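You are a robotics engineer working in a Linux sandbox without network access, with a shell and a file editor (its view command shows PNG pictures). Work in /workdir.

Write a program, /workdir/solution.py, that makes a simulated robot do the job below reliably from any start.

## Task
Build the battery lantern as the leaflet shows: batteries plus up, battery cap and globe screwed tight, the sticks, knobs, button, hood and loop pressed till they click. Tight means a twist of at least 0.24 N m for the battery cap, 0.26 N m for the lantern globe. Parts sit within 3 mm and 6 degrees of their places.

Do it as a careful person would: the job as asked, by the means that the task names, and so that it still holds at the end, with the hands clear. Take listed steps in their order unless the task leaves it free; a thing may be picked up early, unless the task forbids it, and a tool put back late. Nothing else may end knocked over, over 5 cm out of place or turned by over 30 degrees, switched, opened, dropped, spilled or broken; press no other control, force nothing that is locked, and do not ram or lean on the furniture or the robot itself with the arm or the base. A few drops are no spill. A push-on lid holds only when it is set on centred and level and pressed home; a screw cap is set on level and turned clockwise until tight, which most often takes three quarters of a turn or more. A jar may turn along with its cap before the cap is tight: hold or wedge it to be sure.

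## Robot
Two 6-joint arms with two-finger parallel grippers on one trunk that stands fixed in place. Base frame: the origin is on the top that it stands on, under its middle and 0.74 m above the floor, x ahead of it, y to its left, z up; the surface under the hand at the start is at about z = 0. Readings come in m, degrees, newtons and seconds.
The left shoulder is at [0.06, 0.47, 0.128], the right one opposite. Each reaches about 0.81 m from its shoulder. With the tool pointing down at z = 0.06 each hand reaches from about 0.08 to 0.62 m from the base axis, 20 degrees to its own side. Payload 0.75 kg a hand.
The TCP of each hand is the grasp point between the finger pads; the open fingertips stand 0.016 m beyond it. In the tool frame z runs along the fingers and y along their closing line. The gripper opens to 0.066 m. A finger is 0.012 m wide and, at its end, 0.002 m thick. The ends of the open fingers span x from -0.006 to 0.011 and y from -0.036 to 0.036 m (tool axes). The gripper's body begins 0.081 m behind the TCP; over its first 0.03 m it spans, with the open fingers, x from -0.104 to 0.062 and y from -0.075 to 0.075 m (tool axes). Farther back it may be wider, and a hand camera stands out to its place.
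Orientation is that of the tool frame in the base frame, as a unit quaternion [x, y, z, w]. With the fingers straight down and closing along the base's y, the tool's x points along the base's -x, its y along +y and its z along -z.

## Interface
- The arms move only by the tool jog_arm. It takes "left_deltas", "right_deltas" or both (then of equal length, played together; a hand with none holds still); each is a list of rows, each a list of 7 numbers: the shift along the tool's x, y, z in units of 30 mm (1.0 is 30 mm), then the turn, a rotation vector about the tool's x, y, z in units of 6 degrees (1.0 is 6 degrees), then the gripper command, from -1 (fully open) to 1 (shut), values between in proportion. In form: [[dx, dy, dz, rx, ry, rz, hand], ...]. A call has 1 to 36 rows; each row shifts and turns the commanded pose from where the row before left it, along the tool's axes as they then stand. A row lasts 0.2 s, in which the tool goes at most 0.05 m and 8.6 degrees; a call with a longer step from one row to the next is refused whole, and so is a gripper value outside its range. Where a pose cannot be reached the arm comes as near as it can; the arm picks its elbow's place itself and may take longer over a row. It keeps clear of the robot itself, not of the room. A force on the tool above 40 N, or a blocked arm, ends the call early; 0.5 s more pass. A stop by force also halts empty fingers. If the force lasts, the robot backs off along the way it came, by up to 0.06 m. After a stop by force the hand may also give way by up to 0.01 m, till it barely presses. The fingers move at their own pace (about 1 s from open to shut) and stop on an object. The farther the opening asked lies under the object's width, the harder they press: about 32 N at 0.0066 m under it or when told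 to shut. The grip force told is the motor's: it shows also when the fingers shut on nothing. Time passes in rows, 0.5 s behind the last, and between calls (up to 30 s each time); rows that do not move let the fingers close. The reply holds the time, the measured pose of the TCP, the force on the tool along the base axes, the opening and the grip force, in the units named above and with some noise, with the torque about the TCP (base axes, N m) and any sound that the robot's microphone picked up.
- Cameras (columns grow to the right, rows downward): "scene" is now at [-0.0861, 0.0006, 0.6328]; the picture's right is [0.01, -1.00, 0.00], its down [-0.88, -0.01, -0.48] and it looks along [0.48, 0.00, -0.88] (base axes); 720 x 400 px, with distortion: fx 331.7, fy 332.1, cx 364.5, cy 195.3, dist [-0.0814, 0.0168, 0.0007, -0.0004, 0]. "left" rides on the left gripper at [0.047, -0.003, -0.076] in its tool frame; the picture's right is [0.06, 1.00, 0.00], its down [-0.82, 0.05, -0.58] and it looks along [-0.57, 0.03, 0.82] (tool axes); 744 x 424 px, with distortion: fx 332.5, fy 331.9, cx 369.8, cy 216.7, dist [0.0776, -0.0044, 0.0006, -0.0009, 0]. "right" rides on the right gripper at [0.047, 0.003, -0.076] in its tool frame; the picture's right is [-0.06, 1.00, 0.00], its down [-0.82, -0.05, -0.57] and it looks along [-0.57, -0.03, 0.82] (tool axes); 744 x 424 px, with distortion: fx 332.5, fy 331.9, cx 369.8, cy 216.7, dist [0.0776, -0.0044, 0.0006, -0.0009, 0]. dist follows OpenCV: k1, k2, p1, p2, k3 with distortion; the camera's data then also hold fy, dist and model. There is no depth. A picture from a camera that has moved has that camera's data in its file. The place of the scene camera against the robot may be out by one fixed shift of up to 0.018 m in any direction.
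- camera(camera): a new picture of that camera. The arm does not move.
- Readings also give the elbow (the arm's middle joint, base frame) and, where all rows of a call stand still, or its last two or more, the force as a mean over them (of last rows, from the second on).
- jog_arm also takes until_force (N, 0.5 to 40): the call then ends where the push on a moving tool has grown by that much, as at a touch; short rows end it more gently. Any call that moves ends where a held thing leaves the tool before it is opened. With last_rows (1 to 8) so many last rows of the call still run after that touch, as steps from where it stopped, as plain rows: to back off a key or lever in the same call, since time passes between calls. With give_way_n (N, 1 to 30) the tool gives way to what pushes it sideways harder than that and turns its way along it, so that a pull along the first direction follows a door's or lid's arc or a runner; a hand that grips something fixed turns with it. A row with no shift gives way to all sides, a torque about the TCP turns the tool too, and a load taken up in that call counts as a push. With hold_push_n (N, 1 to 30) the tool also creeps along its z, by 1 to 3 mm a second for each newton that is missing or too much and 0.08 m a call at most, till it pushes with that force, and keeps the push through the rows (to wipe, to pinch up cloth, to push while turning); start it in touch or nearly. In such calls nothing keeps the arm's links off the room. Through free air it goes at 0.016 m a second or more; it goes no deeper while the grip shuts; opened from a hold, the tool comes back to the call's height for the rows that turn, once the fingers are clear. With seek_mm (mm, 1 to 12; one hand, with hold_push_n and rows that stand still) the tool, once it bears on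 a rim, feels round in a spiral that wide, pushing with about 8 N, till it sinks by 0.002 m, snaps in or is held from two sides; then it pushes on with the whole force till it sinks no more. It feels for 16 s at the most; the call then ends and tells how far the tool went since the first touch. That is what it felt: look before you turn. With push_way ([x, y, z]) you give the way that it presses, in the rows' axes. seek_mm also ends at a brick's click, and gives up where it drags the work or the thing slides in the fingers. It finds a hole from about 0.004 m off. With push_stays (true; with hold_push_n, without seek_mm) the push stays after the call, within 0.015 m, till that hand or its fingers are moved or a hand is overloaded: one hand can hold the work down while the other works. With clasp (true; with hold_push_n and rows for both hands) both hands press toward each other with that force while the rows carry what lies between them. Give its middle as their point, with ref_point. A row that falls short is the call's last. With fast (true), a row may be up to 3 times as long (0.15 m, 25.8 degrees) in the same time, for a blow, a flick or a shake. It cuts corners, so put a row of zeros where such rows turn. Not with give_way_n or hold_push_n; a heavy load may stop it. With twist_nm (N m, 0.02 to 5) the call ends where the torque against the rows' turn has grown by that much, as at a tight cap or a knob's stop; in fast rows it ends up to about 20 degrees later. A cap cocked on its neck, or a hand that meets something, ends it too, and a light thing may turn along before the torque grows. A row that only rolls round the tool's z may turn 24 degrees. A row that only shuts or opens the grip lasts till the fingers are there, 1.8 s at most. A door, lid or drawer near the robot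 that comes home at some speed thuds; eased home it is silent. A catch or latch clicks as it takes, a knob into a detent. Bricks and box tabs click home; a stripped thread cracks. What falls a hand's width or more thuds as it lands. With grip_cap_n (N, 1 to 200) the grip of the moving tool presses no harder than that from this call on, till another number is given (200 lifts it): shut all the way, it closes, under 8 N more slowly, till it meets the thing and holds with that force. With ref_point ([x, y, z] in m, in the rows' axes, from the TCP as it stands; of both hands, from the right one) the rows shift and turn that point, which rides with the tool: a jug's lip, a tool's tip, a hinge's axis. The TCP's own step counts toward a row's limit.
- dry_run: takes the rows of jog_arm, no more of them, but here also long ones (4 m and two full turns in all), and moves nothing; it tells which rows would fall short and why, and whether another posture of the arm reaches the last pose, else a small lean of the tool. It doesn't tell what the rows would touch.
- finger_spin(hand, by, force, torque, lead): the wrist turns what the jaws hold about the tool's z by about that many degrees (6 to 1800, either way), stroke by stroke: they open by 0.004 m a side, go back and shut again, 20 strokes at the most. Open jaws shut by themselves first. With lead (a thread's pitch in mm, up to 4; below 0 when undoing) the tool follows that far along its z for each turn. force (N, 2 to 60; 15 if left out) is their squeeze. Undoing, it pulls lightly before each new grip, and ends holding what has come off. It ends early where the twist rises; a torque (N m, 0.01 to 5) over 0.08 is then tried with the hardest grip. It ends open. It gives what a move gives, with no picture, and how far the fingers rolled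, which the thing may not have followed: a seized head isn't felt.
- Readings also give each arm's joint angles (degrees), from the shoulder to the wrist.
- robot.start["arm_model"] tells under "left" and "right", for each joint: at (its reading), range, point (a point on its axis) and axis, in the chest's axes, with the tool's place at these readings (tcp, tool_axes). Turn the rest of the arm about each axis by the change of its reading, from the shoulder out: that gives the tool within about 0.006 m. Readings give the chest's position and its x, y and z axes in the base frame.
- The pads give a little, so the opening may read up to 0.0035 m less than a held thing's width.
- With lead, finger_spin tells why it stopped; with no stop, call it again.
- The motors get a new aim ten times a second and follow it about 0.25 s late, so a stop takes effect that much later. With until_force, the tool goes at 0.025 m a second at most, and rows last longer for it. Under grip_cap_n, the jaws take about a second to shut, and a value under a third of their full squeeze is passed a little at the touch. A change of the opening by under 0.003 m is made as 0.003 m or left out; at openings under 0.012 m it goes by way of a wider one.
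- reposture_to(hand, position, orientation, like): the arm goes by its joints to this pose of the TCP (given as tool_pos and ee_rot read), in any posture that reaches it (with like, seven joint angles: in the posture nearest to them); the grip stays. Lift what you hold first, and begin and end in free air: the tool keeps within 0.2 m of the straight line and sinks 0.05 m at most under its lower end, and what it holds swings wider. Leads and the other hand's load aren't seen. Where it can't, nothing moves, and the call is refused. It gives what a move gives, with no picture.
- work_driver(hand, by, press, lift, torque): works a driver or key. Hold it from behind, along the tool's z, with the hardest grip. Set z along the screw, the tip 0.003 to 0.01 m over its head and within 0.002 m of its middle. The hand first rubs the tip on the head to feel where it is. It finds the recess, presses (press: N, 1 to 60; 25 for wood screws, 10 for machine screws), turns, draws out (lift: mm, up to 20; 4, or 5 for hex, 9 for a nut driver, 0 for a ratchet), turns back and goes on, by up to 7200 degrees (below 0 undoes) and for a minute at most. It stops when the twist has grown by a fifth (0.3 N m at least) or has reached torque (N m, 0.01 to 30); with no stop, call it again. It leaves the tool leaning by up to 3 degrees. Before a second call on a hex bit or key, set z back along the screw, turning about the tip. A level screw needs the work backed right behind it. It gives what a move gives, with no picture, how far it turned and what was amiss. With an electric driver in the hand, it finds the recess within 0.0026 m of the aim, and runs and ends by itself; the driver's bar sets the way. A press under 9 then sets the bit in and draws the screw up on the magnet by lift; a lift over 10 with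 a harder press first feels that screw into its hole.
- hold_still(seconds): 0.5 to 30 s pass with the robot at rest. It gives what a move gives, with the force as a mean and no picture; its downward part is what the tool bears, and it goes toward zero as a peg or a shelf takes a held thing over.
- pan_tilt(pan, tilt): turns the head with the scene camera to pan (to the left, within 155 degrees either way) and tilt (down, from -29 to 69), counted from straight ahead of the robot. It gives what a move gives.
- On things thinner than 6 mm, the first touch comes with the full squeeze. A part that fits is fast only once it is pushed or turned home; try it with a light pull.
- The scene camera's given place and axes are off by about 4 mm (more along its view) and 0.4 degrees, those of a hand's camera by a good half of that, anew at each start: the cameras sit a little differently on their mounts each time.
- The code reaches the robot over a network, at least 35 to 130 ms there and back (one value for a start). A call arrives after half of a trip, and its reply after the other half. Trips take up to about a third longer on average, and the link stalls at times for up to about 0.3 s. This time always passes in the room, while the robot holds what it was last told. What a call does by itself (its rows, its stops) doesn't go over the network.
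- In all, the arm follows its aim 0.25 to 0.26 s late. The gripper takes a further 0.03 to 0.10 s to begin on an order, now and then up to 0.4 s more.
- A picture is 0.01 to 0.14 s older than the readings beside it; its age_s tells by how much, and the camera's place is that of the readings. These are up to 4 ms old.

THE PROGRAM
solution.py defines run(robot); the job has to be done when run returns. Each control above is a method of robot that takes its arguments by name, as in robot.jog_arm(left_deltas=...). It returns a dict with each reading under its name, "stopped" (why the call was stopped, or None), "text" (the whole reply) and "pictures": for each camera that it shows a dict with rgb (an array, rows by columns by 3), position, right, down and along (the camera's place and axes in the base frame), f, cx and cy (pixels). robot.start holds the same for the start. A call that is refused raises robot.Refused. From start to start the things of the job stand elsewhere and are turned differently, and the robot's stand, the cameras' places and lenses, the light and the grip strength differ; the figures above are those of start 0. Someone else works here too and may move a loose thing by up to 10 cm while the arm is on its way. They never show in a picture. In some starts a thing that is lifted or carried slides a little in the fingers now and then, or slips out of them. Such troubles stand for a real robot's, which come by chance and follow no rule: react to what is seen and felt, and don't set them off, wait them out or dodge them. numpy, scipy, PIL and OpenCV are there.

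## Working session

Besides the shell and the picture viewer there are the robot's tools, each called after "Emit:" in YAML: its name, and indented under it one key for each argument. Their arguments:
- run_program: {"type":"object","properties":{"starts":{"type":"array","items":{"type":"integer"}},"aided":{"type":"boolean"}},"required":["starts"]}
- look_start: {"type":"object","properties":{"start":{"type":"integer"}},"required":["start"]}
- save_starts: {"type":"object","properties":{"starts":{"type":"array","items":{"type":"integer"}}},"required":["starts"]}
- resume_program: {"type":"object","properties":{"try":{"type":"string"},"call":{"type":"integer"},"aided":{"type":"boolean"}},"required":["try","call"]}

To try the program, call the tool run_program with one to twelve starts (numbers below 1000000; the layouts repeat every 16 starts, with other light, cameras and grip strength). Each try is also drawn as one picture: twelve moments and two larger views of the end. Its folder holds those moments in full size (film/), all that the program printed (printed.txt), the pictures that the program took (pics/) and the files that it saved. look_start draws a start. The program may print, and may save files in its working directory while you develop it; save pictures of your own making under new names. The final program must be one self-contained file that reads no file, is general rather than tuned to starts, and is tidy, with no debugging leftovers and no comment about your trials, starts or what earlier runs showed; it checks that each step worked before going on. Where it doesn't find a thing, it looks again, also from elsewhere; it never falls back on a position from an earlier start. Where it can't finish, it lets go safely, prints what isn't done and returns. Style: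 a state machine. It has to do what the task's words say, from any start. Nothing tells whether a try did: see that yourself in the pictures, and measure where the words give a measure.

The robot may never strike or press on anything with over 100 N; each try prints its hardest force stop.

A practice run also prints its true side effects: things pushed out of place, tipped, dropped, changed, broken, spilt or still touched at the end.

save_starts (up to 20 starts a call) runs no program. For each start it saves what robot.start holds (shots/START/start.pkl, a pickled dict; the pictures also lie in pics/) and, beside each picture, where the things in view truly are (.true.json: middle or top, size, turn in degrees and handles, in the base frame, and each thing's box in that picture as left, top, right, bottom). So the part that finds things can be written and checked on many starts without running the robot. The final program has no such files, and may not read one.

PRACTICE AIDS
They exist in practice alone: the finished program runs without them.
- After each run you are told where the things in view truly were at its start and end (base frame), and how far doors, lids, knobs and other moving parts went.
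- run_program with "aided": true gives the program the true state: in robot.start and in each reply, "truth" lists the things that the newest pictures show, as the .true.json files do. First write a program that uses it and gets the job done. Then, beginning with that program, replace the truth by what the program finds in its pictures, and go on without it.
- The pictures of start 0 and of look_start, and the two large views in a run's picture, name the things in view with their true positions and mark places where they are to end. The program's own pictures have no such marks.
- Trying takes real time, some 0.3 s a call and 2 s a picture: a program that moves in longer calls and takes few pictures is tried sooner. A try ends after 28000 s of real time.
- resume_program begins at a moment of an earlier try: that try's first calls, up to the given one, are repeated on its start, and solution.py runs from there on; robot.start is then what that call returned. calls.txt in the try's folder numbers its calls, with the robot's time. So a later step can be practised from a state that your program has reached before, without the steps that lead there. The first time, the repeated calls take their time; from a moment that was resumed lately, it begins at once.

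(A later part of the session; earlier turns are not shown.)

```bash
cd /workdir && ls && wc -l src/*.py && cat src/j_job.py
```

```text
bak
build.py
ck.py
dev_vis.py
ds.py
ed.py
exp
kin.py
lg.sh
lib.py
m_foot.py
m_parts.py
p1.py
pics
runs
shots
solution.py
src
start0
t1.py
t10.py
t11.py
t12.py
t13.py
t2.py
t20.py
t21.py
t22.py
t23.py
t24.py
t25.py
t26.py
t27.py
t28.py
t29.py
t3.py
t30.py
t31.py
t32.py
t33.py
t34.py
t35.py
t36.py
t4.py
t5.py
t6.py
t7.py
t8.py
t9.py
tmp
tools.py
v.py
vis.py
xlib.py
   347 src/a_geo.py
   206 src/b_models.py
    63 src/c_arm.py
   200 src/d_motion.py
   122 src/e_space.py
    67 src/f_calibrate.py
   185 src/g_detect.py
   184 src/h_scene.py
   132 src/i_plan.py
   476 src/j_job.py
  1982 total

# ---------------------------------------------------------------- the job

GAZES = [(0, 62), (35, 58), (-35, 58), (0, 45)]
TIGHT_TWIST = 0.36
PUSHES = (7, 12, 18, 24, 30)
POKES = (8, 15, 22, 28, 33, 37)
TIPS = np.array([2.7, 0, 16]) * MM
PATIENCE = 8


def parking(arm):
    return arm.joints_for(pose(DOWN, [0.3, 0.52 * np.sign(arm.chain.shoulder[1]), 0.24]))


class Job:
    """The state machine: each state does its work, checks it and returns the next state."""

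    def __init__(self, robot):
        self.link = Link(robot)
        self.arms = [Arm(self.link, side) for side in ("left", "right")]
        self.table = Table(self.arms)
        self.head_shift, self.gaze = np.zeros(3), None
        self.arm, self.step, self.seat, self.part, self.move = self.arms[0], None, None, None, None
        self.held = self.goal = None
        self.resume, self.setbacks, self.tries, self.clicks = self.start, 0, 0, 0

    def run(self, state=None):
        state = state or self.start
        while state:
            trace(self, state)
            try:
                state = state()
            except (Setback, self.link.robot.Refused) as setback:
                print(f"Setback in {state.__name__}: {setback}")
                self.setbacks += 1
                state = self.recover if self.setbacks <= PATIENCE else self.give_up if self.setbacks <= PATIENCE + 3 else None
        left = [step.kind.name for step in STEPS if len(self.table.has(step.kind)) < len(step.seats)]
        print("Not done: " + ", ".join(left) if left else "The lantern is built.")

    # ---- moves and looks that the states share

    def go(self, arm, joints):
        points = hand_points(max(arm.width, 0.033 * (1 - arm.grip)))
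        if self.held is not None and arm is self.arm:
            points = np.vstack([points, apply(self.held, self.step.kind.points)])
        way, shortfall = route(arm, joints, points, self.table.blocks())
        if shortfall > 0.004: note("route short", shortfall)
        if shortfall > 0.018:
            raise Setback("no clear way")
        arm.follow(way)

    def park(self, but=None):
        for arm in self.arms:
            if arm is not but and abs(arm.joints - parking(arm)).max() > 5 * DEG:
                self.go(arm, parking(arm))

    def head_view(self, gaze=GAZES[0]):
        if gaze != self.gaze:
            self.link.call("pan_tilt", pan=gaze[0], tilt=gaze[1])
            self.gaze = gaze
        view = self.link.view("scene")
        view.frame = shifted(view.frame, self.head_shift)
        return view

    def peer(self, arm, point, distance, near, solids=()):
        """A hand's view of a point, from a roomy posture near the given one from which nothing hides it."""
        self.park(but=arm)
        tools = viewing_tools(arm, point, (distance, distance + 0.03), (-40, -25, -10, 5, 20), 18, 22 * DEG)
        joints = arm.joints_for(tools)
        costs = strain(arm, joints, hand_points(0.066), self.table.blocks()) + 3 * np.nan_to_num(((joints - near) ** 2).sum(1))
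        best = [index for index in np.argsort(costs)[:24] if np.isfinite(costs[index])]
        probes = point + circle(0.008, 0, 6)
        best.sort(key=lambda index: costs[index] + 12 * hidden(probes, (tools[index] @ arm.mount)[:3, 3], solids).mean())
        for index in best[:8]:
            if arm.reaches([raised(arm, joints[index], 0.14), joints[index]]):
                arm.grip = -1.0
                self.go(arm, joints[index])
                return arm.look()
        return None

    def see_held(self, view):
        """Measures how the part sits in the fingers."""
        axes = np.kron(np.eye(2), view.tool[:3, :3])
        kind, guess = self.step.kind, view.tool @ self.held
        fit = Fit(kind.shape, view, guess, axes @ spread([2, 0.3, 1], [0.5, 3, 10]) @ axes.T)
        if fit.quality < 0.9 * kind.sharpness:
            pads = apply(view.tool, PAD)
            tilted = [pose(turn(view.tool[:3, 1] * angle * DEG), pads) @ shifted(guess, -pads) for angle in (-16, -8, 0, 8, 16)]
            fits = [Fit(kind.shape, view, frame, axes @ spread([5, 0.3, 5], [0.5, 6, 10]) @ axes.T, search=20) for frame in tilted]
            fit = max([fit] + [other for other in fits if other.quality > fit.quality + 0.1], key=lambda fit: fit.quality)
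        note("held", fit.quality, fit.count, show(change_between(inverse(view.tool) @ fit.frame, self.held)))
        if fit.quality > 0.25:
            self.held = inverse(view.tool) @ fit.frame

    def see_seat(self, view, part_frame):
        """Where the seat is in this view, by the lantern as far as it is built."""
        screens = view.screens
        view.screens = screens + self.step.kind.shape.placed(part_frame) + self.table.solids()
        fit = Fit(self.table.lantern_shape(self.seat), view, self.seat, spread(1.8, 0.4), scales=(6, 4, 3, 2, 1.5, 1, 1))
        view.screens = screens
        note("seat", fit.quality, fit.count, show(change_between(fit.frame, self.seat)), np.sqrt(np.diag(fit.covariance))[:3] * 1e3)
        return fit

    def place_of(self, height):
        """The tool's frame that holds the part at a height over its seat."""
        return shifted(self.goal, UP * height)

    def depth(self):
        """How far the held part is over its seat."""
        return (self.arm.tool @ self.held)[2, 3] - (self.goal @ self.held)[2, 3]

    def let_go(self, width, top):
        """Opens the fingers and lifts their tips over a height."""
        self.held = None
        self.arm.open_to(width)
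        self.arm.rise(max(top - apply(self.arm.tool, hand_points(width))[:, 2].min(), 0) + 0.012)

    # ---- getting ready

    def start(self):
        for arm in self.arms:
            arm.grip = -1.0
            arm.follow([parking(arm)])
        return self.find_foot

    def find_foot(self):
        for gaze in GAZES:
            view = self.head_view(gaze)
            for found in Chart(view, body_screens(self.arms)).candidates(FOOT)[:1]:
                fit = Fit(FOOT.shape, view, found.frame, spread(10, [0.4, 0.4, 3]), scales=(3, 2, 1.5, 1, 1))
                if found.score > 0.45 and fit.quality > 0.4:
                    self.head_shift = self.head_shift - UP * fit.frame[2, 3]
                    self.table.foot = pose(turn(UP * heading(fit.frame[:3, 0])), fit.frame[:3, 3] * [1, 1, 0])
                    view = self.head_view()
                    self.table.furnish(view)
                    self.table.survey(view)
                    self.resume = self.calibrate
                    return self.calibrate
        raise Setback("the lantern's foot is not in view")

    def calibrate(self):
        foot, sightings = self.table.foot, {arm: [] for arm in self.arms}
        for arm, seen in sightings.items():
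            self.arm, views = arm, []
            postures = calibration_postures(arm, foot, self.table.blocks())
            for joints in postures:
                self.go(arm, joints)
                views.append(arm.look())
                fit = Fit(FOOT.shape, views[-1], foot, spread(10, 3), search=80 if len(seen) < 3 else 25, scales=(8, 6, 5, 4, 3, 2, 1.5, 1, 1))
                if fit.quality > 0.45:
                    seen.append((views[-1].motors, inverse(views[-1].frame) @ fit.frame))
                if len(views) in (1, len(postures)):
                    fit_mount(arm, views)
                foot = fit_flaws(sightings, foot)
            self.park()
            note("calibrated", len(seen), arm.flaws / DEG, foot[:3, 3])
            if len(seen) < 4:
                raise Setback("the hand's camera does not find the foot")
        shift = (foot - self.table.foot)[:3, 3]
        self.head_shift = self.head_shift + shift
        self.table.shift(shift)
        self.table.foot, self.resume = foot, self.survey
        return self.choose

    def choose(self):
        self.step = next((step for step in STEPS if len(self.table.has(step.kind)) < len(step.seats)), None)
        if self.step is None:
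            return self.finish
        self.seat, self.setbacks = next_seat(self.table, self.step), 0
        return self.survey

    # ---- finding and taking a part

    def wanted(self):
        """The loose part of the step's kind that has given the least trouble."""
        return min((part for part in self.table.loose if part.kind is self.step.kind),
                   key=lambda part: part.troubles - part.score, default=None)

    def survey(self):
        self.park()
        self.table.survey(self.head_view())
        return self.inspect if self.wanted() else self.search

    def search(self):
        """Looks for a part that the head does not see: with the head turned, then with the hands."""
        table = self.table
        for gaze in GAZES[1:3]:
            chart = table.chart(self.head_view(gaze))
            chart.crop()
            table.track(chart, np.inf)
            table.discover(chart, table.phantoms, 0.55)
            if self.wanted():
                return self.inspect
        spots = [np.array([x, y, 0]) for x in (0.08, 0.27, 0.46) for y in np.arange(-0.6, 0.61, 0.2)]
        for spot in sorted(spots, key=lambda spot: np.linalg.norm(spot - table.foot[:3, 3] - [0.15, 0.15, 0])):
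            self.arm = min(self.arms, key=lambda arm: np.linalg.norm(arm.chain.shoulder - spot))
            view = self.peer(self.arm, spot, 0.28, self.arm.joints_for(pose(DOWN, [0.3, spot[1], 0.2])), table.screens())
            if view:
                chart = table.chart(view, self.arm, middle=spot, half=(0.3, 0.3))
                chart.crop()
                table.track(chart, np.inf)
                table.discover(chart, [part for part in table.phantoms if part.troubles > 1], 0.5)
                if self.wanted():
                    return self.inspect
        raise Setback(f"no {self.step.kind.name} is to be seen")

    def inspect(self):
        """Looks at the part from close by, with the arm that is likely to take it."""
        part = self.part = self.wanted()
        guesses = moves(self.table, self.step, part, self.seat, 1)
        self.arm = guesses[0].arm if guesses else min(self.arms, key=lambda arm: np.linalg.norm(arm.chain.shoulder - part.middle))
        near = self.arm.joints_for(part.frame @ guesses[0].grasp) if guesses else self.arm.joints
        solids = self.table.solids(part) + self.table.screens()
        for _ in range(2):
            view = self.peer(self.arm, part.middle, 0.15 + part.kind.height / 3, near, solids)
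            if view and self.table.confirm(part, view, self.arm):
                return self.plan
            near = near + [0, 0, 0, 0, 0, -1.6 * np.sign(near[5])]
        note("not there", part.kind.name, part.middle, part.score)
        self.table.reject(part)
        return self.survey

    def plan(self):
        part = self.part
        for move in moves(self.table, self.step, part, self.seat):
            grasp = part.frame @ move.grasp
            if move.arm.reaches(list(move.arm.joints_for(np.array([shifted(grasp, UP * height) for height in (0.05, 0)])))):
                self.move, self.arm = move, move.arm
                note("plan", move.arm.side, "pitch", np.arctan2(move.grasp[2, 0], -move.grasp[2, 2]) / DEG, "cost", move.cost, "at", part.middle, part.lying, None if move.stop is None else move.stop[:3, 3])
                self.park(but=self.arm)
                return self.take
        part.troubles += 1
        raise Setback(f"no way to take the {part.kind.name}")

    def take(self):
        arm, part, kind = self.arm, self.part, self.step.kind
        opening, tool = openings(kind)[0], part.frame @ self.move.grasp
        over = apply(part.frame, kind.points)[:, 2].max() - apply(tool, hand_points(opening))[:, 2].min() + 0.01
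        arm.grip = 1 - opening / 0.033
        self.go(arm, arm.joints_for(shifted(tool, UP * over)))
        arm.settle(shifted(tool, UP * over), 1.5 * MM, 3 * MM, tries=2)
        view = arm.look()
        view.screens += self.table.solids(part)
        fit = max((Fit(kind.shape, view, part.frame, resting_spread(part, 3), search=reach) for reach in (0, 25)), key=lambda fit: fit.quality)
        note("hover", fit.quality, fit.count, show(change_between(fit.frame, part.frame)), fit.frame[:3, 3] * 1e3)
        part.troubles += 1
        if fit.quality < 0.7 * kind.sharpness and fit.count > 15:
            raise Setback(f"the {kind.name} is no longer there")
        tool, part.frame = follower(part.frame, fit.frame) @ tool, fit.frame
        arm.settle(shifted(tool, UP * over), 2 * MM, 4 * MM, tries=2)
        arm.slide(tool, touching=True)
        arm.settle(tool, 1 * MM, 1.2 * MM, tries=3)
        note("at grasp", show(change_between(arm.tool, tool)), arm.droop / DEG)
        arm.open_to(0)
        note("width", arm.width)
        if abs(arm.width + 1.2 * MM - kind.width) > min(3 * MM, 0.6 * kind.width):
            self.let_go(opening, tool[2, 3] + over - 0.02)
            raise Setback(f"the fingers missed the {kind.name}")
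        self.held = inverse(arm.tool) @ part.frame
        self.held[1, 3] -= apply(self.held, UP * kind.level)[1] + kind.aside
        self.table.loose.remove(part)
        arm.rise(0.035)
        self.see_held(arm.look())
        self.tries = 0
        return self.aim if self.move.stop is None else self.put_down

    def put_down(self):
        """Leaves the held part on the table, for a new grip."""
        arm, kind, opening = self.arm, self.step.kind, openings(self.step.kind)[0]
        blocks, planned = self.table.blocks(), self.move.stop
        nearby = table_rests(self.part, free_spots(self.table, self.part, [arm.tool[:3, 3]]))
        for rests in ([] if planned is None else [planned[None]]) + list(nearby):
            tools = rests[:, None] @ spins(24 if rests[0, 2, 2] > 0.5 else 2) @ inverse(self.held)
            costs = efforts(arm, tools, opening, blocks, 0.03, 0.45)
            if np.isfinite(costs.min()):
                break
        else:
            raise Setback("no place to put the part down")
        tool = tools[np.unravel_index(costs.argmin(), costs.shape)]
        self.go(arm, arm.joints_for(shifted(tool, UP * 0.025)))
        arm.slide(shifted(tool, UP * 0.004))
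        arm.settle(shifted(tool, UP * 0.004), 2 * MM, 1.5 * MM, tries=2)
        arm.press(shifted(tool, -UP * 1.5 * MM), -2 * UP)
        self.part.frame, self.part.moves, self.part.score = tool @ self.held, self.part.moves + 1, 1
        self.part.troubles = 0
        note("put down", show(change_between(arm.tool, tool)), self.part.middle)
        self.table.loose.append(self.part)
        self.let_go(opening, apply(self.part.frame, kind.points)[:, 2].max())
        return self.survey

    # ---- fitting it

    def aim(self):
        """Brings the part over its seat and measures both in one picture."""
        arm, step = self.arm, self.step
        tools = self.seat @ step.turns @ inverse(self.held)
        set_on = tools + pose(None, UP * step.proud) - np.eye(4)
        costs = efforts(arm, set_on, openings(step.kind)[1], self.table.blocks(), step.clear - step.proud + 0.012, 0.3)
        if not np.isfinite(costs.min()):
            raise Setback(f"the {step.kind.name} cannot be set on in this grip")
        self.goal = tools[costs.argmin()]
        posts = np.array([shifted(self.place_of(step.clear + 0.012), self.goal[:3, 1] * side * step.peek) for side in (-1, 1)])
        post = posts[efforts(arm, posts, arm.width, self.table.blocks(), 0, 1).argmin()]
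        self.go(arm, arm.joints_for(post))
        arm.settle(post, 2 * MM, 2 * MM, tries=2)
        view = arm.look()
        planned = self.held
        self.see_held(view)
        fit = self.see_seat(view, view.tool @ self.held)
        seat = fit.frame if fit.quality > 0.25 else self.seat
        if step.kind is LOOP:
            self.goal = seat @ inverse(self.seat) @ self.goal @ planned @ inverse(self.held)
        else:
            self.goal = follower(self.goal @ self.held, seat) @ self.goal
        if step.peek:
            arm.slide(self.place_of(step.clear + 0.012))
        self.clicks = self.link.clicks
        return self.hook if step.fastening == "hook" else self.insert

    def insert(self):
        arm, step, bottom = self.arm, self.step, self.held[:3, 3]
        for height in sorted({step.clear, step.entry}, reverse=True):
            arm.slide(self.place_of(height + 3.5 * MM))
            arm.settle(self.place_of(height + 3.5 * MM), 0.6 * MM, 1.5 * MM, bottom)
        note("over seat", show(change_between(arm.tool @ self.held, self.goal @ self.held)), arm.droop / DEG)
        set_on, slack = self.place_of(step.proud), max(2.5 * MM, 0.3 * (step.entry - step.proud))
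        arm.slide(self.place_of(step.proud + 1 * MM), 0.3, touching=True)
        arm.press(shifted(set_on, -UP * MM), -3 * UP, bottom)
        for index, aside in enumerate(np.vstack([circle(1.5 * MM, 0, 5), circle(3 * MM, 0, 7)])):
            note("set on", index, show(change_between(arm.tool @ self.held, self.goal @ self.held)), arm.read("force"))
            if self.depth() < step.proud + slack or self.link.clicks > self.clicks:
                return {"click": self.push, "drop": self.release, "screw": self.release}[step.fastening]
            level = max(step.proud - MM, self.depth() - 3 * MM)
            arm.press(shifted(self.place_of(level), aside), -3 * UP, bottom)
            if self.depth() < level + 1.5 * MM:
                arm.press(shifted(set_on, -UP * MM), -3 * UP, bottom)
        arm.rise(step.clear + 0.008 - self.depth())
        self.tries += 1
        if self.tries > 2:
            raise Setback(f"the {step.kind.name} does not go in")
        return self.aim

    def hook(self):
        """Hooks the ring's far side over the neck and lets it fall onto the shoulder."""
        arm, middle = self.arm, self.held[:3, 3]
        ring = self.place_of(self.step.entry) @ self.held
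        away = unit((ring[:3, 3] - apply(self.goal, PAD)) * [1, 1, 0])
        tool = pose(turn(np.cross(UP, away) * 6 * DEG) @ ring[:3, :3], ring[:3, 3]) @ inverse(self.held)
        arm.slide(shifted(tool, UP * 8 * MM + away * 2 * MM))
        arm.settle(shifted(tool, UP * 8 * MM + away * 2 * MM), point=middle)
        arm.slide(shifted(tool, -UP * 2 * MM + away * 2 * MM), touching=True)
        for sink in (3 * MM, 4 * MM):
            arm.press(shifted(tool, -UP * sink), -2 * UP - 1.5 * away, middle)
        note("hooked", show(change_between(arm.tool @ self.held, self.goal @ self.held)))
        self.let_go(0.012, ring[2, 3] + 0.02)
        return self.verify

    def push(self):
        for force in PUSHES:
            if self.link.clicks > self.clicks:
                break
            self.arm.press(self.place_of(self.step.proud / 2), -force * UP, self.held[:3, 3])
            note("push", force, show(change_between(self.arm.tool @ self.held, self.goal @ self.held)), self.arm.read("force"))
            if self.depth() < -2.5 * MM:
                break
        return self.release

    def release(self):
        step = self.step
        self.arm.press(self.arm.tool, 0 * UP)
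        self.let_go(openings(step.kind)[0 if step.kind in (LOOP, CAP, GLOBE) else 1] + 0.012 * (step.kind is LOOP),
                    self.seat[2, 3] + step.proud + step.kind.height)
        self.tries = 0
        if step.fastening == "click" and self.link.clicks == self.clicks:
            return self.poke
        return self.screw if step.fastening == "screw" else self.verify

    def measure(self, heights=(0,)):
        """The fit of the part on the lantern in a new picture, and its seat in that picture."""
        kind = self.step.kind
        self.arm.open_to(0.066)
        view = self.arm.look()
        seat = self.see_seat(view, self.seat).frame
        view.screens += self.table.lantern_shape(seat).placed(seat)
        turns = spins(24)[:8] if kind is CAP else spins(1)
        fits = [Fit(kind.shape, view, shifted(seat, UP * height) @ spin, spread([1.5, 1.5, 2], [1.5, 1.5, 10]), scales=(5, 4, 3, 2, 1, 1))
                for height in heights for spin in turns]
        fit = max(fits, key=lambda fit: fit.quality)
        note("measured", fit.quality, fit.count, show(change_between(fit.frame, seat)))
        return fit, seat

    def poke(self):
        """Presses the part home with the fingertips."""
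        arm, step = self.arm, self.step
        fit, seat = self.measure((step.proud,))
        opening, crown = (0.016, 0.029) if step.kind is HOOD else (0, step.kind.height)
        top = shifted(seat, UP * (crown + step.proud))
        leans = [turn([0, pitch * DEG, 0]) @ DOWN for pitch in (-20, -10, 0, 10, 20)]
        tools = top @ spins(24)[:, None] @ np.array([pose(lean, -lean @ TIPS) for lean in leans])
        costs = efforts(arm, tools, opening, self.table.blocks(), 0.012)
        if np.isfinite(costs.min()):
            tool = tools[np.unravel_index(costs.argmin(), costs.shape)]
            arm.open_to(opening)
            self.go(arm, arm.joints_for(shifted(tool, UP * 0.014)))
            arm.settle(shifted(tool, UP * 0.012), point=TIPS)
            arm.slide(shifted(tool, UP * MM), 0.3, touching=True)
            for force in POKES:
                arm.press(tool, -force * UP, TIPS)
                note("poke", force, show(change_between(arm.tool, tool)), arm.read("force"))
                if self.link.clicks > self.clicks:
                    break
            arm.press(tool, 0 * UP)
            arm.rise(0.02)
        return self.verify

    def screw(self):
        """Turns the part until the twist rises, in short goes, with the hand set back on its axis for each."""
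        arm, step, rolled = self.arm, self.step, 0
        fit, seat = self.measure((step.proud,))
        tools = seat @ spins(24) @ pose(DOWN, UP * (step.kind.height - 0.014 + step.proud))
        costs = efforts(arm, tools, 0.066, self.table.blocks(), 0.012)
        if not np.isfinite(costs.min()):
            raise Setback("the hand cannot stand over the thread")
        tool = tools[costs.argmin()]
        above = shifted(tool, UP * 0.038)
        self.go(arm, arm.line(above)[-1])
        arm.settle(above, 1.2 * MM, 4 * MM, tries=3)
        stops = 0
        while stops < 2 and rolled < 1500:
            level = shifted(tool, -UP * min(rolled / 360 * 3 * MM, step.proud))
            arm.slide(level)
            arm.settle(level, tries=4)
            reply = self.link.call("finger_spin", hand=arm.side, by=200, lead=3, torque=TIGHT_TWIST)
            note("spin", reply["fingers rolled"], reply["strokes"], show(change_between(arm.tool, level)), arm.width)
            arm.forget()
            arm.open_to(0.066)
            rolled += reply["fingers rolled"]
            stops = stops + 1 if "twist" in reply["text"] else 0
        self.let_go(0.066, seat[2, 3] + step.kind.height)
        return self.verify

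    def verify(self):
        fit, seat = self.measure((0, self.step.proud) if self.step.proud > 3 * MM else (0,))
        local = inverse(self.table.foot) @ self.seat
        if self.step.kind is CAP:
            local = local @ pose(turn(UP * heading((inverse(seat) @ fit.frame)[:3, 0])))
        self.table.fitted.append(Part(self.step.kind, local))
        return self.choose

    # ---- endings

    def recover(self):
        arm = self.arm
        if self.held is not None and arm.width > 0.5 * self.step.kind.width:
            arm.rise(0.03)
            self.move.stop = None
            return self.put_down
        self.held = None
        arm.open_to(min(arm.width + 0.008, 0.066))
        arm.rise(0.05)
        return self.resume

    def give_up(self):
        if self.held is not None and self.arm.width > 0.5 * self.step.kind.width:
            self.move.stop = None
            self.put_down()
        return self.finish

    def finish(self):
        self.park()
        return None


def run(robot):
    Job(robot).run()
```

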